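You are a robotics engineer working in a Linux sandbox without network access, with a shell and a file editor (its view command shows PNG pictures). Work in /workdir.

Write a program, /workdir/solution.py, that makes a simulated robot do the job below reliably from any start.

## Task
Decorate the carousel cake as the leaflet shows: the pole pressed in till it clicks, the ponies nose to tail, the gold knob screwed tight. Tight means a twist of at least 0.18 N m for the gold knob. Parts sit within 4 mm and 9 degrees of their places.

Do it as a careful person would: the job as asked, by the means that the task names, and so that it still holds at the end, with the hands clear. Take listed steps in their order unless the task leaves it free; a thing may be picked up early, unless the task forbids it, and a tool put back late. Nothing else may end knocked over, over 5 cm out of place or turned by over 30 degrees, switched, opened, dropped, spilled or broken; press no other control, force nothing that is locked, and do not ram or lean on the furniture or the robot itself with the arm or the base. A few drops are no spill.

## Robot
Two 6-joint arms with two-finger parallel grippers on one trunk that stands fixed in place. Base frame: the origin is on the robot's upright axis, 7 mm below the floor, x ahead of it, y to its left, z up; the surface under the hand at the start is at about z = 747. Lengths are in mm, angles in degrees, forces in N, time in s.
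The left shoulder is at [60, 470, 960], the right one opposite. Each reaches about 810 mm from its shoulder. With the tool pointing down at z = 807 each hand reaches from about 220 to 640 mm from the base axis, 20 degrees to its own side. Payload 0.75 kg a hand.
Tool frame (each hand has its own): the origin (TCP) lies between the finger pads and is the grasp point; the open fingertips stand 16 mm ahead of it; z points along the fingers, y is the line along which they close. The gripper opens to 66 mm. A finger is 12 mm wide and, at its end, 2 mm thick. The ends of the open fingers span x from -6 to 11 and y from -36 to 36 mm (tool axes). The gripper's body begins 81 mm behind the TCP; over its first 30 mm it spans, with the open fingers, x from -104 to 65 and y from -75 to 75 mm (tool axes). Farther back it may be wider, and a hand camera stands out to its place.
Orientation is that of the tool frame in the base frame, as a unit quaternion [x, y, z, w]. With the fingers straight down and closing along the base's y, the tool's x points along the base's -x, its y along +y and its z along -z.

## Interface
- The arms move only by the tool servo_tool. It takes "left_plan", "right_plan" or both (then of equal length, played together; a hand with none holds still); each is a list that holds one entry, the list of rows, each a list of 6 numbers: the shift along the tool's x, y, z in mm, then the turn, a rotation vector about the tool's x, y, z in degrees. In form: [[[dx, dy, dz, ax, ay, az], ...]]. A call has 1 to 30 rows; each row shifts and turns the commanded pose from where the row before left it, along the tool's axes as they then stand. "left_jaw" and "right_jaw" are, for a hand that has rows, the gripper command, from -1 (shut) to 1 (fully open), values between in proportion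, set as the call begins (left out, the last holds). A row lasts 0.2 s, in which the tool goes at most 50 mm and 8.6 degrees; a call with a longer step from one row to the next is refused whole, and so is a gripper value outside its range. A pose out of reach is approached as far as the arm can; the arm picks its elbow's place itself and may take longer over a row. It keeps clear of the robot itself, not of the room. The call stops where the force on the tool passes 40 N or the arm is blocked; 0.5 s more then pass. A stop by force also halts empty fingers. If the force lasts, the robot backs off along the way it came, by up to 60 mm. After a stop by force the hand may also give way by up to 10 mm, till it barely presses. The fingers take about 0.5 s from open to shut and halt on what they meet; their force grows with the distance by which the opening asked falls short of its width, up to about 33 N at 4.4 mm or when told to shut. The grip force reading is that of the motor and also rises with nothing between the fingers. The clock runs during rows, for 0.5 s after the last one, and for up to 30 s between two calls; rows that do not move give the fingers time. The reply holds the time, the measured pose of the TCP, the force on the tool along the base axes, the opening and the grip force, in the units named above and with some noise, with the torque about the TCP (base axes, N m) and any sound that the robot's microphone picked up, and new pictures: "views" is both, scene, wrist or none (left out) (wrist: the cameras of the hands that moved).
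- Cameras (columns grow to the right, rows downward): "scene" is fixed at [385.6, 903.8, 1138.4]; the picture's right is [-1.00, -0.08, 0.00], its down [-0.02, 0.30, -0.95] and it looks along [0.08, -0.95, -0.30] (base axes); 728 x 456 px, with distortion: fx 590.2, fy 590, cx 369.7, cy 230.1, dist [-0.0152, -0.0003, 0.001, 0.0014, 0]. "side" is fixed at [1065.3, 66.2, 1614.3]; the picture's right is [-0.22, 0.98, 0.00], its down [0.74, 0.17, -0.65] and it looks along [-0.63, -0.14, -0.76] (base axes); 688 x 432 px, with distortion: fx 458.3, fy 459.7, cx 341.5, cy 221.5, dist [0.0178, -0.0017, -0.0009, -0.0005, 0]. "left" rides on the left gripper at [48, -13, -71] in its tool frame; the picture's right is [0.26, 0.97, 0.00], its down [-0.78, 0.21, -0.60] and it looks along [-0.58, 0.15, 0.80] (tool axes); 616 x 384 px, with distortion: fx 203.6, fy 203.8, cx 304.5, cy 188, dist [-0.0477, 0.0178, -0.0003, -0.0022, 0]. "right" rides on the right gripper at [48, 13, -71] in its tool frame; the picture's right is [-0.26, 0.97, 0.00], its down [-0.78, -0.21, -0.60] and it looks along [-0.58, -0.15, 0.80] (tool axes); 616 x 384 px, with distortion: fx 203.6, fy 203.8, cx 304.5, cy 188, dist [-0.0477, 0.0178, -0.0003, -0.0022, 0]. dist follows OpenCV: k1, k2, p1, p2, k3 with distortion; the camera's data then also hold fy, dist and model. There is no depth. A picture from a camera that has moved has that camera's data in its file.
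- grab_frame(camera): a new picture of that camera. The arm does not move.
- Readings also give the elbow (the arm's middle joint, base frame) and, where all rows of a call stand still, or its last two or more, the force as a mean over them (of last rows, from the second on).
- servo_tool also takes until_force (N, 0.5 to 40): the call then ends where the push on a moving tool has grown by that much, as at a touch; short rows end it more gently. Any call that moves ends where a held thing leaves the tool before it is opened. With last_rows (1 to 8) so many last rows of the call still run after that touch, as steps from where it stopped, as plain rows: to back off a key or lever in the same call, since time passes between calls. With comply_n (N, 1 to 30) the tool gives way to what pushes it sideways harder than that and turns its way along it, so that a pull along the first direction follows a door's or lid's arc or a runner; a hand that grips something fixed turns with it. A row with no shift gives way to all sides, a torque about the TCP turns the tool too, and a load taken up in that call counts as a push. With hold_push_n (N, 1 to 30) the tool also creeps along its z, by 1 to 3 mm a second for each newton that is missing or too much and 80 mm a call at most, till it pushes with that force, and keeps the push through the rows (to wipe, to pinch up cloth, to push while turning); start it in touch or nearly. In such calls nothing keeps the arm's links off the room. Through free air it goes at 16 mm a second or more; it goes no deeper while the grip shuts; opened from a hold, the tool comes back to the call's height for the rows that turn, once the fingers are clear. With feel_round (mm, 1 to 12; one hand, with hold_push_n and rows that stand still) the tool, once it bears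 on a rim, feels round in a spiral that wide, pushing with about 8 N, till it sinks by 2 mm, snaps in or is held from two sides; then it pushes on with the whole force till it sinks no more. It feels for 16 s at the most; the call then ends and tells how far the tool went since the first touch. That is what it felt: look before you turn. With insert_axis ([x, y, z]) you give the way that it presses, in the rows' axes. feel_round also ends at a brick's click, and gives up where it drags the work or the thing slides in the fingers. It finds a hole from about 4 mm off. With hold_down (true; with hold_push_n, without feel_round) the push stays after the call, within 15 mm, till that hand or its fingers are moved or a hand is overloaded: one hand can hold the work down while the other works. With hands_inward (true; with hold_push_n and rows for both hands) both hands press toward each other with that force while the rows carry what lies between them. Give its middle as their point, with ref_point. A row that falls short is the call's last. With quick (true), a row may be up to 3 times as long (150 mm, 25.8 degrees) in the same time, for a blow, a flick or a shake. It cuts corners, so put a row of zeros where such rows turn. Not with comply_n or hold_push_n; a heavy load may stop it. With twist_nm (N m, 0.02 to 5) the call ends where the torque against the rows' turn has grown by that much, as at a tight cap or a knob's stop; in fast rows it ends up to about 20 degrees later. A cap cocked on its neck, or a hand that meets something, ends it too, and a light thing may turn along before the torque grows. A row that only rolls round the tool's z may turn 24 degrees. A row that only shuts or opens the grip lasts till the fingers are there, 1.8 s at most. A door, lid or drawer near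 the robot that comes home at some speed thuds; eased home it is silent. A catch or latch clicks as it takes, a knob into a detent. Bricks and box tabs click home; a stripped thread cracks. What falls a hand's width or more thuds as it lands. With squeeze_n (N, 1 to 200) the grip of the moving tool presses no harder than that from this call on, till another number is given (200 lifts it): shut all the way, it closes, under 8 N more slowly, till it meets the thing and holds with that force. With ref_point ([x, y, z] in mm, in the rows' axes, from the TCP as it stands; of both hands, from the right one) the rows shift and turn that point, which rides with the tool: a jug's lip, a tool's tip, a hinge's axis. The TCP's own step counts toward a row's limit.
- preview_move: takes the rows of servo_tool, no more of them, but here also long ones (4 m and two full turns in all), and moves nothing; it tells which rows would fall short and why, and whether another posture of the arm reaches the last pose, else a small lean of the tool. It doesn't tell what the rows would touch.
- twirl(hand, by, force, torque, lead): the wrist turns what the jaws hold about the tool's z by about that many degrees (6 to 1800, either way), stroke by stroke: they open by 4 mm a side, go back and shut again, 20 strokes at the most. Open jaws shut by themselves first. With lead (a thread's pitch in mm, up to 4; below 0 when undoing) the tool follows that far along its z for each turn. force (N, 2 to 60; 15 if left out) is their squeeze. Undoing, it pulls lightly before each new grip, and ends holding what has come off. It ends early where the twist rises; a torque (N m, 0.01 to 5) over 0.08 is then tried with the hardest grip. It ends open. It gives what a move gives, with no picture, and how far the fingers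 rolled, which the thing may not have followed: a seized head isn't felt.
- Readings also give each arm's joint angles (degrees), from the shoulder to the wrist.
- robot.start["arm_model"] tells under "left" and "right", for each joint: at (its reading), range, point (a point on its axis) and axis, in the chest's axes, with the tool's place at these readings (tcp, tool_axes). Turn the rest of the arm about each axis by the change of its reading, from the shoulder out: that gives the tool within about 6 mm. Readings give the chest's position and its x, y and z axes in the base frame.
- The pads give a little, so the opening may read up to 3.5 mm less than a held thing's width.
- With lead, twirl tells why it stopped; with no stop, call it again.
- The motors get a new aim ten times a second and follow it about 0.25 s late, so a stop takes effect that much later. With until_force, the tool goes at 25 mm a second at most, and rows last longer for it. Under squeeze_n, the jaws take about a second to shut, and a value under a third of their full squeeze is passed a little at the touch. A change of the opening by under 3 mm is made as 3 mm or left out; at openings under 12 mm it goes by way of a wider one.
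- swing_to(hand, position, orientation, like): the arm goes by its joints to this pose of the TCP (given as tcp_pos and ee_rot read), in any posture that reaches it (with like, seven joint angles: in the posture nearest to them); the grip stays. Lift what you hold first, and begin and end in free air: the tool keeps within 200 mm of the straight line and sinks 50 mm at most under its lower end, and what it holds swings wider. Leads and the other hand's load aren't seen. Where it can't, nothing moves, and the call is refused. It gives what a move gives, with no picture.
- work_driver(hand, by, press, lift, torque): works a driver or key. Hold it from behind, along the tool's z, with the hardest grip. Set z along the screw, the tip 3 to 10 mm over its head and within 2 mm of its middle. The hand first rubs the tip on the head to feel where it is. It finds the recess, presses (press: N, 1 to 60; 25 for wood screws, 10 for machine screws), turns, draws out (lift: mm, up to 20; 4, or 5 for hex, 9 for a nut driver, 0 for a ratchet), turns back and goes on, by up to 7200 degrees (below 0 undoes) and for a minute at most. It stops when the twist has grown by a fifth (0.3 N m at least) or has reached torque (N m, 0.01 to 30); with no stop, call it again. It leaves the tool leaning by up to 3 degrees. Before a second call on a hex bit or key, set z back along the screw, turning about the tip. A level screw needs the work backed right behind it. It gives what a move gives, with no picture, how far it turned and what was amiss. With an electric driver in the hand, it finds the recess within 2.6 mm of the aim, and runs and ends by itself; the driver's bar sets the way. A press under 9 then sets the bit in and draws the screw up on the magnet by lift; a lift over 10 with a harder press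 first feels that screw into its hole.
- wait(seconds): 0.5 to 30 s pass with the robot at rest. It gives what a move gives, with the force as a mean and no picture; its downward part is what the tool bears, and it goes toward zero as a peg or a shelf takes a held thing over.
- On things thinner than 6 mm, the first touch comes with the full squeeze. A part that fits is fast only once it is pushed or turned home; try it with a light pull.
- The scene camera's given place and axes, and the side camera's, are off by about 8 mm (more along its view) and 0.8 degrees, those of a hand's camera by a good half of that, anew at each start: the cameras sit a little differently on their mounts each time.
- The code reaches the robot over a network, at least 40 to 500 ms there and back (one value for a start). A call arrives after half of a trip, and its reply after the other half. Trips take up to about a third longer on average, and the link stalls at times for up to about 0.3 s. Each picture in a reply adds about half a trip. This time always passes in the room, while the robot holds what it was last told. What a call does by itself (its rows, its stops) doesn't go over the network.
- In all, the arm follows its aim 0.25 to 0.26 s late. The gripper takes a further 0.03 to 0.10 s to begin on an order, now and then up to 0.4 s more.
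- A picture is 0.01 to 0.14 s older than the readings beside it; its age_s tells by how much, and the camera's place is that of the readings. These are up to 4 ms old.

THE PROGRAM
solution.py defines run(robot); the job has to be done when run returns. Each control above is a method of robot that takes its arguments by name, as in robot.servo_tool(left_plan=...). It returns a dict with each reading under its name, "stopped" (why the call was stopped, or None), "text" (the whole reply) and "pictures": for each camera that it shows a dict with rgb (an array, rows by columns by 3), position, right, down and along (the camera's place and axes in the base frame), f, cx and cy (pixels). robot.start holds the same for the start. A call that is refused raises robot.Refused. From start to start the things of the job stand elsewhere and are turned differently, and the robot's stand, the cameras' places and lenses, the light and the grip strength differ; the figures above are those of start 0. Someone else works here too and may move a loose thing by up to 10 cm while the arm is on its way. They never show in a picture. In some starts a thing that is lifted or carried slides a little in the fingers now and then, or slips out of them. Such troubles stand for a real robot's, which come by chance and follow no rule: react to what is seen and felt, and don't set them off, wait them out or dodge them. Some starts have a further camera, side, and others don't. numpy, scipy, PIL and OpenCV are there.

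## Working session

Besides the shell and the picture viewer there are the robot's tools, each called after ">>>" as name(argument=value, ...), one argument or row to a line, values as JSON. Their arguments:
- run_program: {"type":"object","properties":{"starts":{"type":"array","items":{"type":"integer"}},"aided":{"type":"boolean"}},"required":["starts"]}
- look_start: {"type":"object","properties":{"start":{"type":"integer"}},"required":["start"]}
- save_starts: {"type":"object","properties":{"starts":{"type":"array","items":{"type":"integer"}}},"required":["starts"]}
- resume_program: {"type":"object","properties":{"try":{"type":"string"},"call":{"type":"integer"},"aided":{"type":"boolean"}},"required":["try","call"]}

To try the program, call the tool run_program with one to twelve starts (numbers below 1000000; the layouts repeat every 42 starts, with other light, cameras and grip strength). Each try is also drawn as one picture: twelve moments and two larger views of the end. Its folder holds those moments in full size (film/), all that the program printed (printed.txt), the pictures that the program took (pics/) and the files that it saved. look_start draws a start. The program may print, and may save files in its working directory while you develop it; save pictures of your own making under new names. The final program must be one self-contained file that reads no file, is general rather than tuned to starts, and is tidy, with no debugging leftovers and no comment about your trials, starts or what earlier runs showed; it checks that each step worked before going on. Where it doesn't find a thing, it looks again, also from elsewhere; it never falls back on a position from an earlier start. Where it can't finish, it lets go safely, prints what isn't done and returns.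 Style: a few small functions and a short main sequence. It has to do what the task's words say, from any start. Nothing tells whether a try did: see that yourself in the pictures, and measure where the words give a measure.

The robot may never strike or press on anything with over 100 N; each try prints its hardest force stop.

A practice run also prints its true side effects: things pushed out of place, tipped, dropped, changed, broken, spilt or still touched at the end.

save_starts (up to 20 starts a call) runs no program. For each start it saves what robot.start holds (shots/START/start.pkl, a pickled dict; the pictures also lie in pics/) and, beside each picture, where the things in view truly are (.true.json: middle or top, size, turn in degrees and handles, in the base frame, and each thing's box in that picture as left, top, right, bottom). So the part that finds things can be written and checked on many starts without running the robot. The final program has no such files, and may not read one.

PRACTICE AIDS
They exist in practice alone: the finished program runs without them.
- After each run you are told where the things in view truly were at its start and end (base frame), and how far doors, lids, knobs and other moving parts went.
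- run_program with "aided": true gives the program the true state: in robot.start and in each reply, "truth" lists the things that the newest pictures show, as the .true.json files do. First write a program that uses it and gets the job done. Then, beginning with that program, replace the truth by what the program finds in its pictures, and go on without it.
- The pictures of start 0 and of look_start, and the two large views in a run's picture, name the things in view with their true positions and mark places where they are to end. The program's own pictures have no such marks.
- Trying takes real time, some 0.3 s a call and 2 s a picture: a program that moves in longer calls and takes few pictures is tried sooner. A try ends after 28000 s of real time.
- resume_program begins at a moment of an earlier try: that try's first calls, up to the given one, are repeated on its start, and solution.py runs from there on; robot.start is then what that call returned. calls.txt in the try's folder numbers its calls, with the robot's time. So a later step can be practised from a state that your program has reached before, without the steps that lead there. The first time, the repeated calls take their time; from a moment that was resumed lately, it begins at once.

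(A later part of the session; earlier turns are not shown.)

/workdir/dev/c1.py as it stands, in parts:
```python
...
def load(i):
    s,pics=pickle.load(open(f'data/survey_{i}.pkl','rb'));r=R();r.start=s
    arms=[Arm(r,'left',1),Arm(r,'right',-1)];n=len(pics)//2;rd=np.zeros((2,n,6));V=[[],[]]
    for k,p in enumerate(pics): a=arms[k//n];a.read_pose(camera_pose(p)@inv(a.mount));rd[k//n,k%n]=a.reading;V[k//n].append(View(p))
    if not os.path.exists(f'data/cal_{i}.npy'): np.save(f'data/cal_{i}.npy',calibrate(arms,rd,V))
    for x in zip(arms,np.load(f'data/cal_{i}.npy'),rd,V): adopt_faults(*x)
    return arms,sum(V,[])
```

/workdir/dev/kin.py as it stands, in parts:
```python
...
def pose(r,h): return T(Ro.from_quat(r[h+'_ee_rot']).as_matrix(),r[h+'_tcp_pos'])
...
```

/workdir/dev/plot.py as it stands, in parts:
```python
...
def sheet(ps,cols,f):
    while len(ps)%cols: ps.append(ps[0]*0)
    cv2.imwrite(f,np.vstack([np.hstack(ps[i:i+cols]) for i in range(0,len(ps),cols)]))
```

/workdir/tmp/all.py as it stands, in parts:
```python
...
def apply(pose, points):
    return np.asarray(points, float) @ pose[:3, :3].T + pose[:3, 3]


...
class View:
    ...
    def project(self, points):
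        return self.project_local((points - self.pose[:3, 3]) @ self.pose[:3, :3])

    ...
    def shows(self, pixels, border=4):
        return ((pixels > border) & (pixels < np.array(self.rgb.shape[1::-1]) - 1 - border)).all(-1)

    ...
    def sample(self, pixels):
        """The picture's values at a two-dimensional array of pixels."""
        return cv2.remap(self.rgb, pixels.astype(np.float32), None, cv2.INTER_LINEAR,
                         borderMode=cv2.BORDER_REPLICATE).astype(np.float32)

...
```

View /workdir/tmp/a.png

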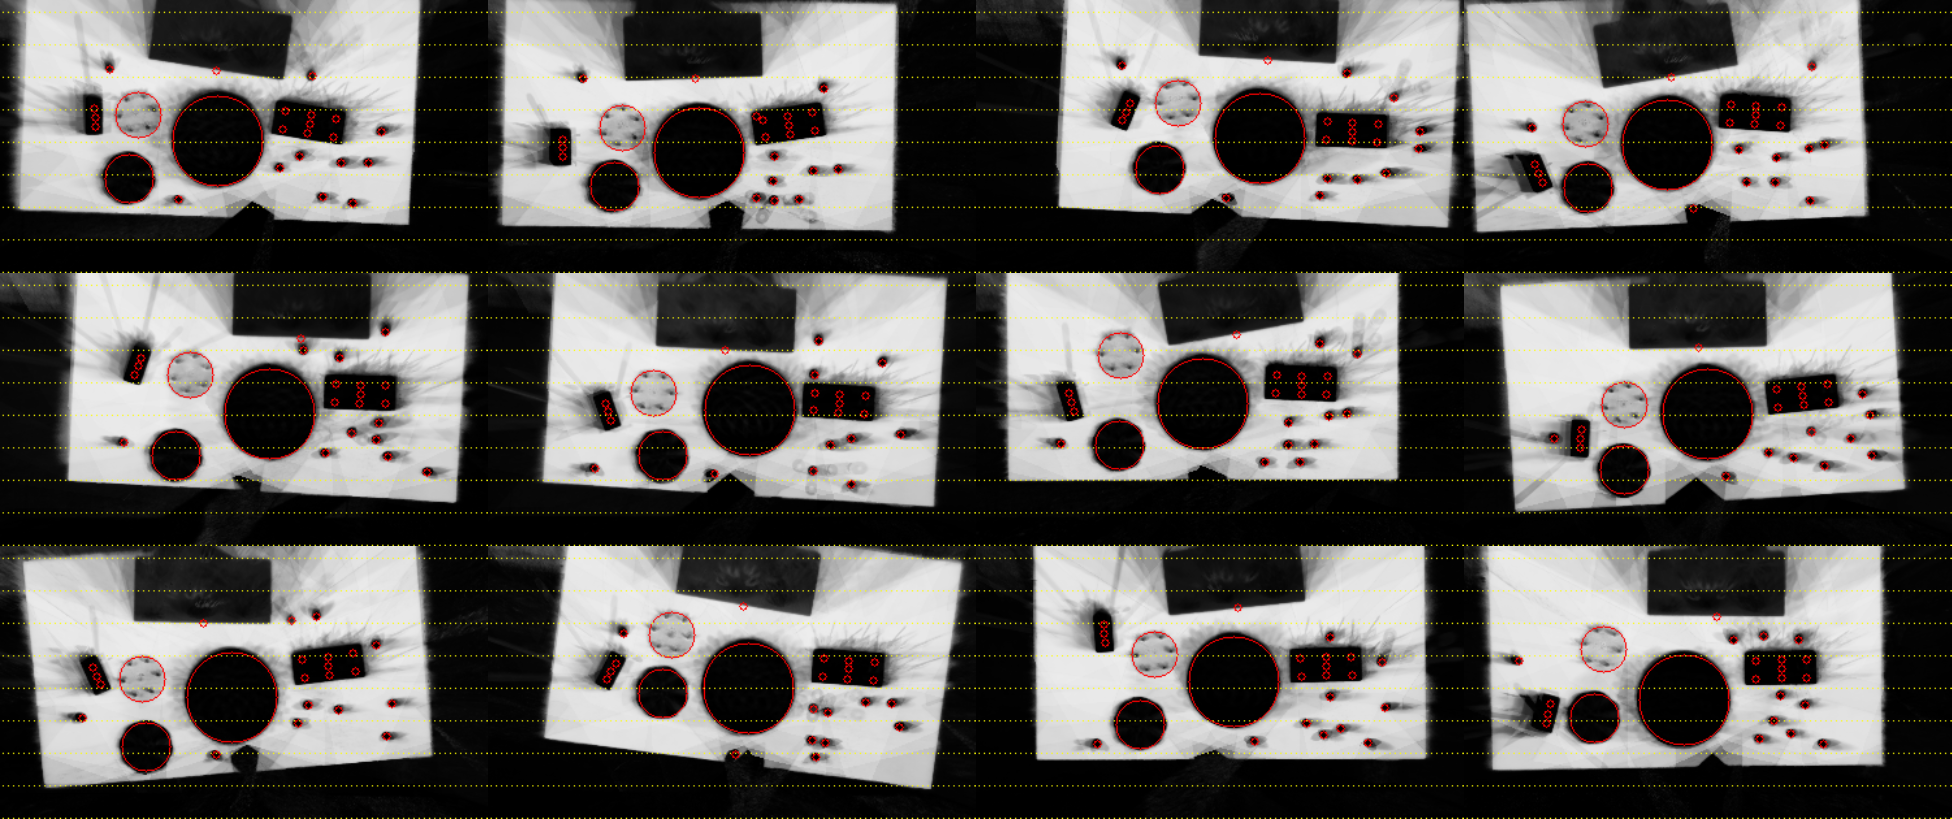

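```bash
cd /workdir && ls pics | head -30; cat > /tmp/t.py <<'E'
import sys;sys.path.insert(0,'/workdir')
from dev.c1 import *
ps=[]
for i in range(12):
    arms,V=load(i);T=pickle.load(open(f'data/scene_{i}.pkl','rb'));P=T[1][1]
    y,s=np.meshgrid(np.arange(211,-211,-.88),np.arange(308,0,-.88));G=apply(P,np.dstack([s*.5,y,s*.866]));tot=0;W=1e-9
    for v in V:
        px=v.project(G);im=v.sample(px);d=G-v.pose[:3,3];ok=cv2.erode((cv2.dilate(im.min(2),np.ones((25,25)))>130).astype(np.uint8),np.ones((37,37)))*v.shows(px)
        w=ok*(abs(d@P[:3,:3]@[.866,0,-.5])/norm(d,axis=2)**3*1e5)**8;tot=tot+im*w[...,None];W=W+w[...,None]
    ps.append((tot/W)[...,::-1].astype(np.uint8))
sheet(ps,4,'tmp/a.png')
E
python /tmp/t.py
```

```text
(no output)
```

View /workdir/tmp/a.png

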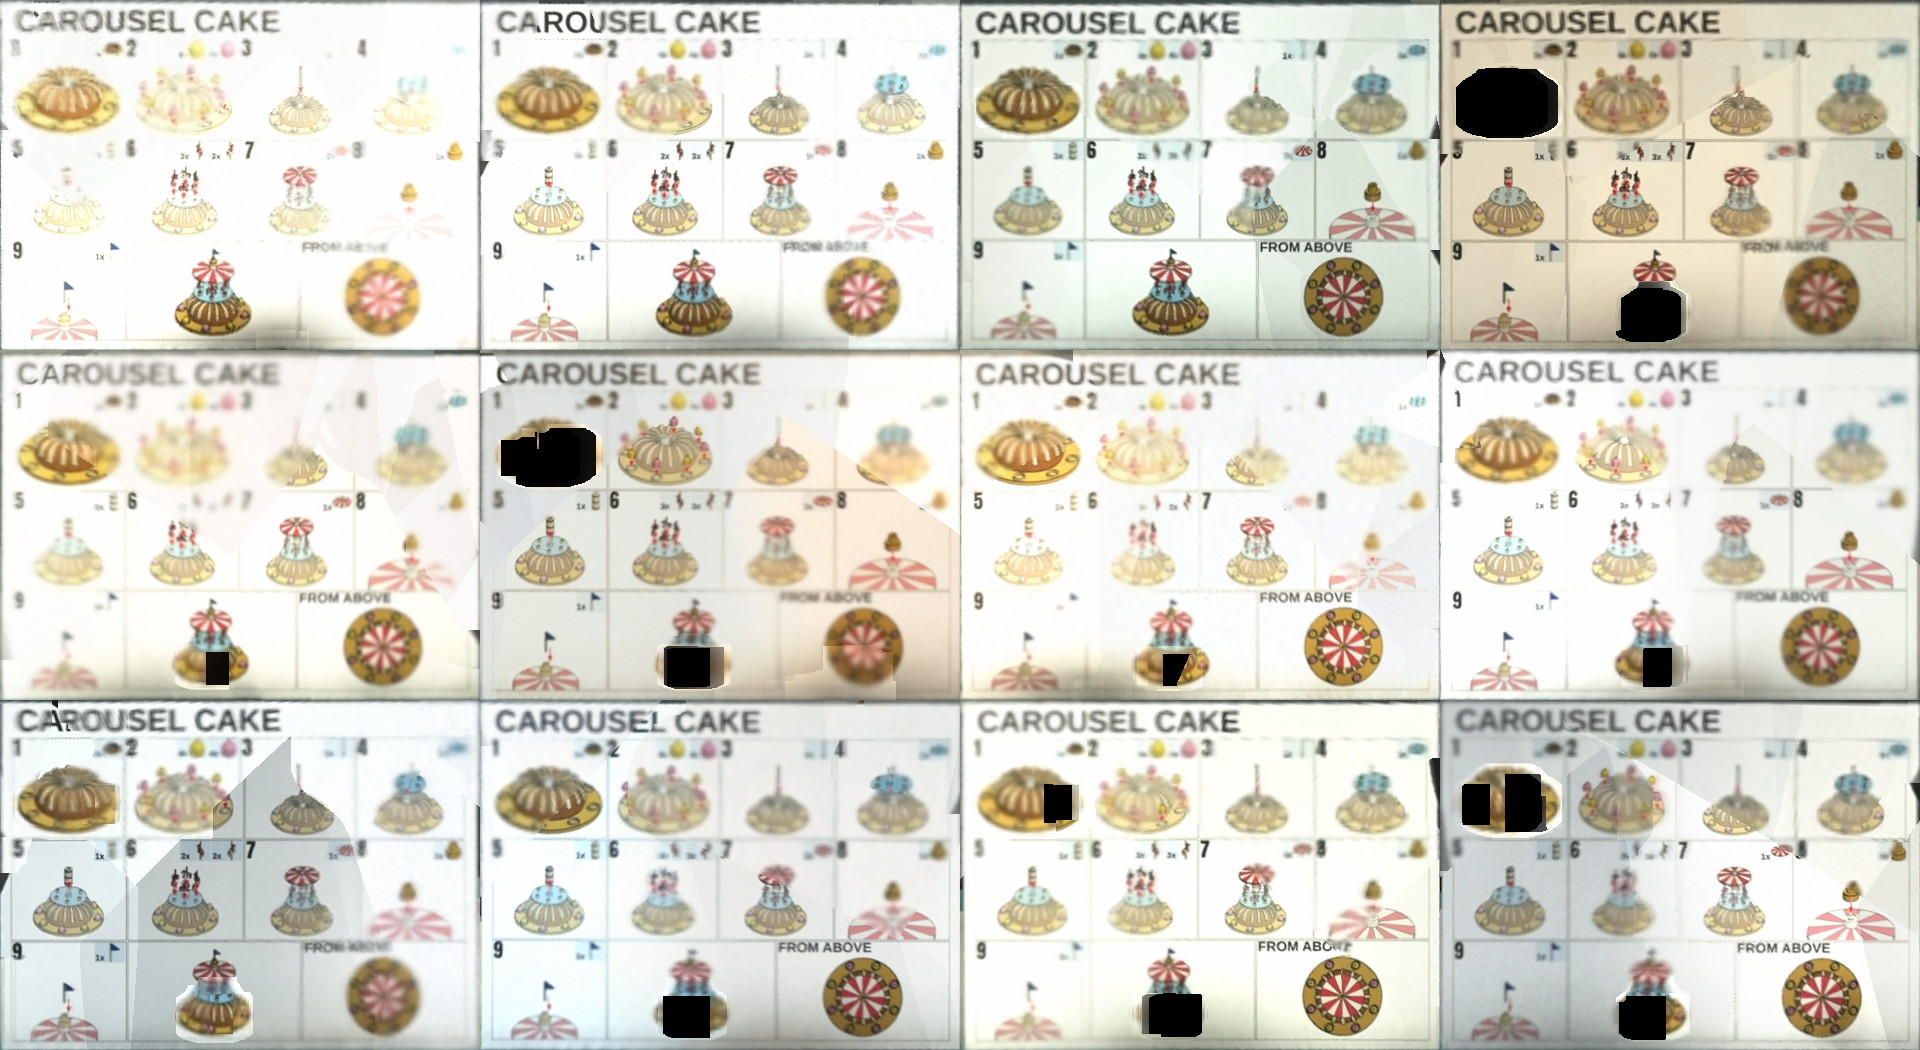

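```bash
cd /workdir && ls . src dev runs && wc -l src/*.py && cat build.sh && cat src/a_geometry.py src/b_shapes.py
```

```text
.:
__pycache__
build.sh
data
dev
lay.py
mont.py
pics
runs
shots
solution.py
src
start0
tmp

dev:
__pycache__
c1.py
c2.py
c3.py
c4.py
c5.py
cal.py
cal2.py
dims.py
dims2.py
dims3.py
e1.py
e2.py
e3.py
e4.py
e5.py
e6.py
e7.py
f1.py
fit1.py
hook.py
kin.py
lib.py
p1.py
p2.py
plot.py
rect.py
replay.py
scenes.py
sfm.py
show.py
stiff.py
t1.py
t2.py

runs:
003_start2
004_start2
005_start2
006_start0
007_start0
008_start0
009_start0
010_start0
010_start1
010_start2
010_start3
011_start10
011_start11
011_start4
011_start5
011_start6
011_start7
011_start8
011_start9
012_start7
013_start7

src:
a_geometry.py
b_shapes.py
b_shapes2.py
c_vision.py
d_arm.py
e_calibrate.py
f_scene.py
g_plan.py
  130 src/a_geometry.py
  114 src/b_shapes.py
  102 src/b_shapes2.py
  176 src/c_vision.py
  140 src/d_arm.py
   88 src/e_calibrate.py
  123 src/f_scene.py
   75 src/g_plan.py
  948 total
#!/bin/bash
# build.sh [extra files]: solution.py = src/*.py + extras
cd /workdir; cat $(LC_ALL=C ls src/*.py) "$@" > solution.py; python -m py_compile solution.py && wc -l solution.py
"""Decorates the carousel cake as its leaflet shows.

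The arms calibrate themselves from their hand cameras, find each part by fitting its shape to the pictures,
and set it in place while the other hand watches. Lengths are in mm, angles in degrees, poses are 4x4 matrices.
"""
from dataclasses import dataclass
from functools import cached_property, lru_cache
from itertools import combinations

import cv2
import numpy as np
from numpy.linalg import inv, norm
from scipy import ndimage
from scipy.spatial.transform import Rotation

# ---------------------------------------------------------------- poses and kinematics

UP = np.array([0.0, 0.0, 1.0])
UPPER_ARM, ELBOW_OFFSET, FOREARM, HAND = 300.0, 59.5, 300.0, 199.8
JOINT_LOW = np.array([-120, -60, 26, -150, 12, -166])
JOINT_HIGH = np.array([120, 66, 168, 150, 120, 166])


def sin(angle):
    return np.sin(np.radians(angle))


def cos(angle):
    return np.cos(np.radians(angle))


def atan2(y, x):
    return np.degrees(np.arctan2(y, x))


def wrap(angle, period=360):
    return (angle + period / 2) % period - period / 2


def unit(vectors):
    return vectors / (norm(vectors, axis=-1, keepdims=True) + 1e-12)


def shift(x=0.0, y=0.0, z=0.0):
    pose = np.eye(4)
    pose[:3, 3] = x, y, z
    return pose


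def turn(axis, angle):
    i, j = {"x": (1, 2), "y": (2, 0), "z": (0, 1)}[axis]
    pose = np.tile(np.eye(4), np.shape(angle) + (1, 1))
    pose[..., i, i] = pose[..., j, j] = cos(angle)
    pose[..., j, i], pose[..., i, j] = sin(angle), -sin(angle)
    return pose


def from_row(row):
    """The pose for a shift and a rotation vector."""
    pose = shift(*row[:3])
    pose[:3, :3] = cv2.Rodrigues(np.radians(row[3:6]))[0]
    return pose


def to_row(pose):
    return np.r_[pose[:3, 3], Rotation.from_matrix(pose[:3, :3]).as_rotvec(degrees=True)]


def apply(pose, points):
    return np.asarray(points, float) @ pose[:3, :3].T + pose[:3, 3]


def upright(point, yaw=0.0):
    return shift(*point) @ turn("z", yaw)


def yaw_of(pose):
    return atan2(pose[1, 0], pose[0, 0])


def tilt_of(pose):
    return atan2(norm(pose[:2, 2]), pose[2, 2])


def between(start, end, share):
    return start @ from_row(to_row(inv(start) @ end) * share)


def camera_pose(picture):
    pose = shift(*picture["position"])
    pose[:3, :3] = Rotation.from_matrix(np.c_[picture["right"], picture["down"], picture["along"]]).as_matrix()
    return pose


def pointing(azimuth, lean, roll=0.0):
    """The tool pointing down, its fingers leaning toward the azimuth."""
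    return turn("z", azimuth) @ turn("y", 180 - np.asarray(lean)) @ turn("z", roll)


def link_poses(joints):
    """The poses of the forearm (at the elbow) and of the tool, seen from the shoulder."""
    q = np.moveaxis(np.asarray(joints, float), -1, 0)
    elbow = turn("z", q[0]) @ turn("y", q[1]) @ shift(ELBOW_OFFSET, 0, UPPER_ARM) @ turn("y", q[2]) @ turn("z", q[3])
    return elbow, elbow @ shift(z=FOREARM) @ turn("y", q[4]) @ turn("z", q[5]) @ shift(z=HAND)


def solve_joints(tools):
    """The joint angles for one or many tool poses; NaN where they are out of reach."""
    wrist = tools[..., :3, 3] - HAND * tools[..., :3, 2]
    upper, offset = np.hypot(UPPER_ARM, ELBOW_OFFSET), atan2(ELBOW_OFFSET, UPPER_ARM)
    stretch = ((wrist ** 2).sum(-1) - upper ** 2 - FOREARM ** 2) / (2 * upper * FOREARM)
    bend = np.degrees(np.arccos(np.where(abs(stretch) <= 1, stretch, np.nan)))
    waist = atan2(wrist[..., 1], wrist[..., 0])
    lift = (atan2(norm(wrist[..., :2], axis=-1), wrist[..., 2]) - offset
            - atan2(FOREARM * sin(bend), upper + FOREARM * stretch))
    rest = np.swapaxes(turn("z", waist) @ turn("y", lift + bend + offset), -1, -2) @ tools
    return np.stack([waist, lift, bend + offset, atan2(rest[..., 1, 2], rest[..., 0, 2]),
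                     atan2(norm(rest[..., :2, 2], axis=-1), rest[..., 2, 2]),
                     atan2(rest[..., 2, 1], -rest[..., 2, 0])], -1)


def joint_margin(joints):
    return np.nan_to_num(np.minimum(joints - JOINT_LOW, JOINT_HIGH - joints).min(-1), nan=-99)


def within_reach(tool, reach):
    """The pose, drawn level toward the shoulder as far as the wrist needs to lie within that distance."""
    wrist = tool[:3, 3] - HAND * tool[:3, 2]
    excess = norm(wrist[:2]) - np.sqrt(max(reach ** 2 - wrist[2] ** 2, 0))
    return shift(*-max(excess, 0) * unit(wrist[:2])) @ tool


# ---------------------------------------------------------------- shapes

# Mean and spread of each colour: log brightness, log red/green, log green/blue.
PALETTE = {
    "unknown": (4.6, 0.0, 0.0, 9, 9, 9),
    "table": (4.72, -0.36, 0.02, 0.40, 0.10, 0.07),
    "hand": (4.0, 0.0, 0.04, 0.45, 0.08, 0.10),
    "finger": (4.0, 0.0, 0.04, 0.45, 0.08, 0.10),
    "hole": (4.0, 0.1, 0.1, 0.60, 0.30, 0.30),
    "white": (5.4, 0.0, 0.03, 0.30, 0.06, 0.07),
    "gold": (4.3, 0.2, 0.75, 0.45, 0.20, 0.25),
    "board": (4.7, 0.28, 0.82, 0.35, 0.08, 0.15),
    "cake": (4.9, 0.2, 0.45, 0.60, 0.25, 0.22),
    "ring": (5.1, 0.14, 0.38, 0.30, 0.08, 0.18),
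    "wood": (4.9, 0.23, 0.42, 0.35, 0.08, 0.13),
    "yellow": (4.9, 0.12, 1.05, 0.35, 0.07, 0.25),
    "pink": (5.15, 0.33, -0.18, 0.35, 0.14, 0.08),
    "sugar": (5.35, 0.1, -0.05, 0.30, 0.18, 0.11),
    "brown": (4.35, 0.45, 0.5, 0.45, 0.15, 0.2),
    "red": (4.65, 1.05, -0.12, 0.40, 0.25, 0.12),
    "sky": (5.15, -0.27, -0.13, 0.25, 0.08, 0.05),
    "blue": (4.7, -0.55, -0.50, 0.45, 0.18, 0.15),
}
COLOUR = {name: index for index, name in enumerate(PALETTE)}
COLOUR_MEAN, COLOUR_SPREAD = np.hsplit(np.array(list(PALETTE.values()), np.float32), 2)


def circle(radius, z, sides=24, at=(0, 0), phase=0.0):
    angles = np.arange(sides) * 360 / sides + phase
    return np.c_[at[0] + radius * cos(angles), at[1] + radius * sin(angles), np.full(sides, z)]


def drum(colour, radius, low, high, top_radius=None, **how):
    return colour, circle(radius, low, **how), circle(top_radius or radius, high, **how)


def rectangle(x0, x1, y0, y1, z):
    return np.array([[x0, y0, z], [x1, y0, z], [x1, y1, z], [x0, y1, z]], float)


def box(colour, x0, x1, y0, y1, low, high):
    return colour, rectangle(x0, x1, y0, y1, low), rectangle(x0, x1, y0, y1, high)


def plate(colour, thickness, *outline):
    """An upright plate with this outline in x and z."""
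    return (colour, *(np.array([[x, side * thickness / 2, z] for x, z in outline]) for side in (-1, 1)))


class Shape:
    """Convex coloured solids, each spanned between two loops of points, with samples along their edges."""

    def __init__(self, solids, spacing=1.5):
        planes, edges, sharp, self.first_plane = [], [], [], []
        for colour, low, high in solids:
            count, middle = len(low), (low.mean(0) + high.mean(0)) / 2
            corners = [(low[i], low[i - 1], high[i]) for i in range(count)] + [low[:3], high[:3]]
            normals = unit(np.array([np.cross(b - a, c - a) for a, b, c in corners]))
            anchors = np.array([corner[0] for corner in corners])
            normals *= np.sign((normals * (anchors - middle)).sum(1))[:, None]
            self.first_plane.append(len(planes))
            planes += list(np.c_[normals, (normals * anchors).sum(1)])
            for i in range(count):
                for a, b, other in ((low[i], low[i - 1], count), (high[i], high[i - 1], count + 1),
                                    (low[i], high[i], (i + 1) % count)):
                    steps = int(norm(b - a) / spacing) + 1
                    edges += [(a + (b - a) * (k + 0.5) / steps, unit(b - a), normals[i], normals[other])
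                              for k in range(steps)]
                    sharp += [colour != "cake"] * steps
        self.planes, self.sharp = np.array(planes, np.float32), np.array(sharp)
        self.points, self.tangents, *self.faces = np.array(edges).transpose(1, 0, 2)
        self.colours = np.array([COLOUR[solid[0]] for solid in solids])
        self.corners = [np.r_[low, high] for _, low, high in solids]
        self.middle, self.size = (self.points.min(0) + self.points.max(0)) / 2, np.ptp(self.points, axis=0)
        self.radius = norm(self.points - self.middle, axis=1).max() + spacing

    def cast(self, origin, rays):
        """For each ray the distance to the first solid that it meets, and that solid's colour."""
        distance, colour = np.full(len(rays), np.inf), np.zeros(len(rays), int)
        near = norm(np.cross(self.middle - origin, rays), axis=1) < self.radius
        if near.any():
            slope = rays[near].astype(np.float32) @ self.planes[:, :3].T + np.float32(1e-12)
            reach = (self.planes[:, 3] - self.planes[:, :3] @ origin.astype(np.float32)) / slope
            enter = np.maximum.reduceat(np.where(slope < 0, reach, 0), self.first_plane, axis=1)
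            leave = np.minimum.reduceat(np.where(slope > 0, reach, np.inf), self.first_plane, axis=1)
            enter[enter > leave] = np.inf
            distance[near], colour[near] = enter.min(1), self.colours[enter.argmin(1)]
        return distance, colour

    def top_view(self, pose, step):
        """Seen from above on a grid round the pose: the points met (NaN heights beside it) and their colours."""
        size = (self.radius + norm(self.middle)) // step + 4
        grid = np.dstack(np.meshgrid(*[np.arange(-size, size + 1) * step] * 2, 0.0, indexing="ij")) + pose[:3, 3]
        eye = pose[:3, 3] + 2e4 * UP
        rays = unit(grid.reshape(-1, 3) - eye)
        distance, colour = self.cast(apply(inv(pose), eye), rays @ pose[:3, :3])
        grid[..., 2] = np.where(distance < np.inf, eye[2] + distance * rays[:, 2], np.nan).reshape(grid.shape[:2])
        return grid, colour.reshape(grid.shape[:2])

    @cached_property
    def cloud(self):
        """Points on its edges and upper faces."""
        step = 4 + self.radius / 60
        points = np.r_[self.points, self.top_view(np.eye(4), step)[0].reshape(-1, 3)]
        points = points[np.isfinite(points[:, 2])]
        return points[np.unique(points // step, axis=0, return_index=True)[1]]

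    def gaps(self, points, limit):
        """For each solid, how far at least all the points lie outside it, up to the limit."""
        points = points[(abs(points - self.middle) < self.size / 2 + limit).all(1)].astype(np.float32)
        heights = self.planes[:, :3] @ points.T - self.planes[:, 3:]
        return np.array([part.max(0).min(initial=limit) for part in np.split(heights, self.first_plane[1:])])
```

```bash
cd /workdir && cat src/b_shapes2.py src/c_vision.py
```

```text
@lru_cache(maxsize=None)
def hand_shape(opening, camera_side=0):
    """The fingers, the gripper and the wrist in the tool's frame; with a side, the hand camera too."""
    solids = []
    for side in (-1, 1):
        loops = [rectangle(x0, x1, side * (opening / 2 + inner), side * (opening / 2 + outer), z)
                 for x0, x1, inner, outer, z in ((-3, 7.5, 0, 2.5, 16), (-8.5, 13, 0, 8, 0), (-28, 31, 4, 25, -45),
                                                 (-24, 24, 5, 26, -81))]
        solids += lofted("hand", loops)
    solids += [box("hand", -36, 32, -75, 75, -104, -81), box("hand", -45, 28, -38, 38, -235, -104),
               box("hand", -120, -70, -25, 25, -140, -88), box("hand", -70, -45, -22, 22, -140, -112)]
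    if camera_side:
        solids.append(box("hand", 32, 68, -25 * camera_side, -camera_side, -88, -70))
    return Shape(solids, spacing=12)


def lofted(colour, loops):
    return [(colour, low, high) for low, high in zip(loops, loops[1:])]


def cake_shape():
    solids = [drum("board", 142, 0, BOARD, sides=48), drum("white", 11.8, 50, 90)]
    section = [(r, 0, z) for r, z in ((22, BOARD), (94, BOARD), (102, 32), (101, 48), (93, 66), (77, 79), (58, 81),
                                      (38, 73), (22, 52))]
    solids += lofted("cake", [apply(turn("z", angle), section) for angle in range(0, 361, 20)])
    for ring in RINGS:
        solids += [drum("ring", 17.7, BOARD, 16.5, at=ring, sides=12),
                   drum("board", 13.1, 16.5, 16.55, at=ring, sides=12)]
    return Shape(solids)


def deck_shape():
    return Shape([drum("sky", 74, 0, 4, sides=48), drum("sky", 12, 4, 16), drum("hole", 5.5, 16, 16.05)]
                 + [drum("gold", 7.1, 4, 17, at=socket, sides=16) for socket in SOCKETS])


def canopy_shape():
    solids = [drum("white", 78, 0, 7.5, sides=32), drum("white", 78, 7.5, 21.7, 12, sides=32),
              drum("white", 12, 21.7, 36), drum("hole", 5.5, 36, 36.05)]
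    section = [[12.05, 0, 21.75], [78.05, 0, 7.55], [78.05, 0, 0], [12.05, 0, 0]]
    for stripe in range(0, 360, 45):
        solids += lofted("red", [apply(turn("z", stripe + angle), section) for angle in (0, 11.25, 22.5)])
    return Shape(solids)


def pony_shape():
    return Shape([
        drum("gold", 2.45, 0, 80, sides=12),
        plate("sugar", 11, (-16, 42.5), (-12.4, 46.4), (8.5, 46.2), (12, 42.5), (12.6, 35), (9.4, 33), (-12, 32.8),
              (-14.8, 35)),
        plate("sugar", 8.3, (-15.2, 35.8), (-9.6, 31.7), (-15.7, 24.1), (-18.6, 25.1)),
        plate("sugar", 8.3, (8.1, 32.1), (13.3, 35.1), (17.2, 26.8), (15, 25.2)),
        plate("sugar", 8.1, (4, 45.3), (12.8, 40), (16, 55), (12, 59.8)),
        plate("sugar", 8.1, (12.8, 61.3), (21.7, 51.3), (20.2, 48), (12.8, 52.8)),
        plate("red", 11.9, (-6.7, 47), (4.4, 47), (3.3, 39), (-5.5, 39)),
        plate("brown", 5, (-15.7, 45.4), (-21.2, 42), (-20.8, 33.7), (-14.9, 34.5)),
        plate("brown", 5, (2.7, 47), (8.5, 58.5), (11.5, 58.5), (6, 47))])


def meringue_shape(colour):
    return Shape(lofted(colour, [circle(r, z, 16) for r, z in ((11, 0), (12, 7), (11.1, 15), (6.2, 22), (0.8, 29))]))


@dataclass(eq=False)
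class Kind:
    """A sort of thing, and how it is handled. Its frame has the origin at the middle of its foot."""
    name: str
    shape: Shape
    period: float = 0       # the least turn after which it looks the same; 0 if it is round
    grips: tuple = ()       # the heights down to which the fingertips may reach to grip it, the best first
    width: float = 0        # its width there
    depth: float = 0        # how far it goes into or onto its place
    squeeze: float = 200


FINGERTIPS = Shape([("finger", rectangle(-3, 7.5, side * 33, side * 35.5, 16),
                     rectangle(-5.7, 10.2, side * 33, side * 38.2, 8)) for side in (-1, 1)], spacing=0.7)
FOREARM_SHAPE = Shape([box("hand", -30, 30, -35, 35, -30, FOREARM + 25)], spacing=15)
BOARD = 13.8
RINGS = circle(122.4, BOARD, 8, phase=22.5)
SOCKETS = circle(54, 4, 6)
RACK_HOLES = [(x, y, 4) for x in (-28, 28) for y in (78, 0, -78)]
POLE_HOLES, FLAG_HOLES = [(-28, 0, 9), (28, 0, 9)], [(-28, 0, 4), (28, 0, 4)]

CAKE = Kind("cake", cake_shape(), 45)
LEAFLET = Kind("leaflet", Shape([plate("white", 422, (0, 0), (154, 267), (157, 265), (4, 0))], spacing=6), 360)
RACK = Kind("rack", Shape([box("wood", -48, 48, -108.5, 108.5, 0, 19)], spacing=3), 180)
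BLOCK = Kind("block", Shape([box("wood", -55, 55, -26, 26, 0, 31)], spacing=3), 180)
PINK_MERINGUE = Kind("pink meringue", meringue_shape("pink"), 0, (5.5,), 24, 3, 5)
YELLOW_MERINGUE = Kind("yellow meringue", meringue_shape("yellow"), 0, (5.5,), 24, 3, 5)
POLE = Kind("pole", Shape([drum("white", 5, 0, 170), drum("white", 12, 22, 34)]), 0, (38, 60, 90, 120, 152), 10, 22)
DECK = Kind("deck", deck_shape(), 60, (6.5,), 24, 136)
BARREL = Kind("barrel", Shape([drum("white", 15, 0, 72), drum("hole", 5.5, -0.05, 72.05)]
                              + [drum("gold", 15.1, z - 1.3, z + 1.3) for z in (6.5, 36, 65.5)]), 0, (50, 36), 30, 120)
PINK_PONY = Kind("pink pony", pony_shape(), 360, (64,), 5, 13)
WHITE_PONY = Kind("white pony", pony_shape(), 360, (64,), 5, 13)
CANOPY = Kind("canopy", canopy_shape(), 45, (24,), 24, 48)
KNOB = Kind("knob", Shape([drum("gold", 13.8, 0, 13.5), drum("gold", 8, 13.5, 27.5)]), 0, (4,), 27, 12)
FLAG = Kind("flag", Shape([drum("white", 2.5, 0, 54, sides=12), plate("blue", 2, (2, 34), (27, 44), (2, 54))]),
            360, (36,), 5, 14)


# ---------------------------------------------------------------- seeing

class View:
    """One picture of a hand camera; pose is the camera's, blockers are the robot's shapes with their poses."""

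    def __init__(self, picture, pose=None, blockers=()):
        self.rgb, self.pose, self.blockers = picture["rgb"], pose, list(blockers)
        self.focus = np.array([picture["f"], picture.get("fy", picture["f"])])
        self.centre = np.array([picture["cx"], picture["cy"]]) - 0.5
        self.lens = np.array(picture.get("dist", np.zeros(5)), float)
        self.cast = np.zeros(3, np.float32)
        tones = self.tones(np.dstack(np.meshgrid(*(np.arange(0, size, 6) for size in self.rgb.shape[1::-1]))))
        table = tones[colour_misfit(tones, COLOUR["table"]) < 6] - COLOUR_MEAN[COLOUR["table"]]
        self.cast = np.median(np.r_[table, np.zeros((60, 3), np.float32)], axis=0)

    def project(self, points):
        return self.project_local((points - self.pose[:3, 3]) @ self.pose[:3, :3])

    def project_local(self, points):
        depth = np.maximum(points[..., 2], 0.3 * norm(points, axis=-1))
        x, y = points[..., 0] / depth, points[..., 1] / depth
        k1, k2, p1, p2, k3 = self.lens
        square = x * x + y * y
        gain = 1 + square * (k1 + square * (k2 + square * k3))
        return np.stack([x * gain + 2 * p1 * x * y + p2 * (square + 2 * x * x),
                         y * gain + 2 * p2 * x * y + p1 * (square + 2 * y * y)], -1) * self.focus + self.centre

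    def shows(self, pixels, border=4):
        return ((pixels > border) & (pixels < np.array(self.rgb.shape[1::-1]) - 1 - border)).all(-1)

    def uncovered(self, bodies):
        """A mask of the pixels on which none of the bodies (shape, pose) falls."""
        mask = np.ones(self.rgb.shape[:2], np.uint8)
        for shape, pose in bodies:
            for corners in shape.corners:
                cv2.fillConvexPoly(mask, cv2.convexHull(self.project(apply(pose, corners)).round().astype(np.int32)), 0)
        return cv2.erode(mask, None)

    def sample(self, pixels):
        """The picture's values at a two-dimensional array of pixels."""
        return cv2.remap(self.rgb, pixels.astype(np.float32), None, cv2.INTER_LINEAR,
                         borderMode=cv2.BORDER_REPLICATE).astype(np.float32)

    def tones(self, pixels):
        """Like sample, in the palette's terms."""
        mix = np.array([[1 / 3, 1, 0], [1 / 3, -1, 1], [1 / 3, 0, -1]], np.float32)
        return np.log(self.sample(pixels) + 12) @ mix - self.cast


def colour_misfit(tones, colour):
    return (((tones - COLOUR_MEAN[colour]) / COLOUR_SPREAD[colour]) ** 2).sum(-1)


def likeness(tones, colour):
    return 1 / (1 + (colour_misfit(tones, colour) / 12) ** 2)


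def trace(view, bodies, points, table):
    """Distance and colour of what the camera sees toward each point, among the bodies (shape, pose)."""
    origin = view.pose[:3, 3]
    rays = unit(points - origin)
    distance = (table - origin[2]) / np.minimum(rays[:, 2], -1e-6)
    behind = norm((origin + rays * distance[:, None] - points)[:, :2], axis=1)
    colour = np.where(behind < 120, COLOUR["table"], COLOUR["unknown"])
    distance += 20
    for shape, pose in bodies + view.blockers:
        reach, tint = shape.cast((origin - pose[:3, 3]) @ pose[:3, :3], rays @ pose[:3, :3])
        colour, distance = np.where(reach < distance, tint, colour), np.minimum(reach, distance)
    return distance, colour


class Outline:
    """The colour edges that a shape at a pose should show in a view."""

    def __init__(self, view, shape, pose, others, table, most=260):
        self.view = view
        sight = shape.points - apply(inv(pose), view.pose[:3, 3])
        rim = (sight * shape.faces[0]).sum(1) * (sight * shape.faces[1]).sum(1) < 0
        pixels = view.project(apply(pose, shape.points))
        chosen = np.flatnonzero(rim & shape.sharp & view.shows(pixels))
        chosen = chosen[np.sort(np.unique(pixels[chosen] // 2 @ [1, 1000], return_index=True)[1])]
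        chosen = chosen[::len(chosen) // (3 * most) + 1]
        points, depth = apply(pose, shape.points[chosen]), norm(sight[chosen], axis=1)
        tangents = shape.tangents[chosen] @ pose[:3, :3].T
        aside = unit(np.cross(points - view.pose[:3, 3], tangents)) * depth[:, None] * 1.4 / view.focus[0]
        reach, colours = trace(view, others + [(shape, pose)], np.r_[points - aside, points + aside,
                                                                     points - aside / 8, points + aside / 8], table)
        reach, colours = reach.reshape(4, -1), colours.reshape(4, -1)
        by_hand = (colours == COLOUR["hand"]) & (reach < depth + 3)
        colours = np.where(colours == COLOUR["hand"], COLOUR["unknown"], colours)
        good = ((colours[0] != colours[1]) & (colours[:2] == colours[2:]).all(0) & ~by_hand.any(0)
                & (reach[2:].max(0) > depth - 1))
        good = np.flatnonzero(good)[::good.sum() // most + 1]
        normals = unit(view.project(points + 0.1 * tangents) - pixels[chosen]) @ [[0, 1], [-1, 0]]
        normals *= np.sign((normals * (view.project(points + aside) - pixels[chosen])).sum(1))[:, None]
        self.points, self.normals, self.colours = shape.points[chosen][good], normals[good], colours[:2, good]

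    def pixels(self, pose):
        return self.view.project(apply(pose, self.points))

    def strength(self, pixels, gap):
        """How much the picture looks like each edge at these pixels (tries by edges by 2), from 0 to 1."""
        first, second = self.colours
        before, after = (self.view.tones(pixels + side * gap * self.normals) for side in (-1, 1))
        swapped = (np.sqrt(colour_misfit(after, first)) + np.sqrt(colour_misfit(before, second))
                   - np.sqrt(colour_misfit(before, first)) - np.sqrt(colour_misfit(after, second)))
        contrast = np.tanh(norm(before - after, axis=-1) / 0.2)
        return likeness(before, first) * likeness(after, second) * contrast * np.clip(swapped / 2.5, 0, 1)

    def measure(self, pose, span):
        """For each edge: how far along its normal it is seen, how clearly, and which side is the brighter."""
        steps = np.arange(-span - 2, span + 2.1, 0.5)
        pixels = self.pixels(pose) + steps[:, None, None] * self.normals
        score = self.strength(pixels, 1.5)
        values = ndimage.gaussian_filter1d(self.view.sample(pixels), 1.2, axis=0, order=1, mode="nearest")
        slope = norm(values, axis=-1)
        peak = (slope >= np.roll(slope, 1, 0)) & (slope > np.roll(slope, -1, 0)) & (abs(steps) <= span)[:, None]
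        best = (score * peak * np.sqrt(slope) * np.exp(-0.5 * (steps[:, None] / span) ** 2)).argmax(0)
        each = np.arange(len(best))
        left, top, right = (slope[best + k, each] for k in (-1, 0, 1))
        offset = steps[best] + 0.25 * np.clip((right - left) / (2 * top - left - right + 1e-6), -1, 1)
        return offset, (score * peak)[best, each], np.tanh(values[best, each].sum(1) / 10)


def search_pose(outlines, posed, guess, spread, rng):
    """Random search, narrowing round by round, for the change of pose that lays the outlines on edges."""
    for scale, gap in ((1.0, 3.0), (0.45, 2.0), (0.2, 1.5)):
        tries = guess + np.r_[np.zeros((1, 6)), rng.normal(size=(350, 6))] * spread * scale
        poses = np.array([posed(change) for change in tries])
        score = -0.004 * ((tries / spread) ** 2).sum(1) * sum(len(outline.points) for outline in outlines)
        for outline in outlines:
            points = outline.points @ poses[:, :3, :3].transpose(0, 2, 1) + poses[:, None, :3, 3]
            score += outline.strength(outline.view.project(points), gap).sum(1)
        guess = tries[score.argmax()]
    return guess


def refine_pose(outlines, posed, guess, spread, span):
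    """One robust least-squares step; each view may also be shifted a little and its bright things swollen."""
    matrix, vector, hits = np.diag(spread ** -2.0), -guess / spread ** 2, []
    for outline in outlines:
        offset, clarity, brighter = outline.measure(posed(guess), span)
        base = outline.pixels(posed(guess))
        slopes = [((outline.pixels(posed(guess + 0.01 * axis)) - base) * outline.normals).sum(1) / 0.01
                  for axis in np.eye(6)]
        slopes = np.c_[np.transpose(slopes), outline.normals, brighter]
        weight = clarity / (1 + (2.5 * offset / span) ** 2) / 0.7 ** 2
        full, pull = slopes.T @ (slopes * weight[:, None]), slopes.T @ (weight * offset)
        leak = full[:6, 6:] @ inv(full[6:, 6:] + np.eye(3) / 0.3 ** 2)
        matrix, vector = matrix + full[:6, :6] - leak @ full[6:, :6], vector + pull[:6] - leak @ pull[6:]
        hits += list((clarity > 0.15) & (abs(offset) < 1.3))
    return guess + np.linalg.solve(matrix, vector), np.sum(hits) / (len(hits) + 4)


def fit_shape(shape, pose, spread, views, others, table, frame=None):
    """Fit a shape to the views near a pose. spread: how far it may lie off, along and about the frame's axes.

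    Gives the pose and the share of its edges that were seen there.
    """
    frame = upright(pose[:3, 3]) if frame is None else frame
    spread, local = np.maximum(spread, 1e-3), inv(frame) @ pose
    guess, seen, rng = np.zeros(6), 0.0, np.random.default_rng(0)

    def posed(change):
        return frame @ from_row(change) @ local

    for spans in ((), (4, 3, 3), (2.5, 2, 2, 2)):
        outlines = [Outline(view, shape, posed(guess), others, table, 260 if spans else 90) for view in views]
        outlines = [outline for outline in outlines if len(outline.points) > 5]
        if not spans:
            guess = search_pose(outlines, posed, guess, spread, rng)
        for span in spans:
            guess, seen = refine_pose(outlines, posed, guess, spread, span)
    return posed(guess), seen
```

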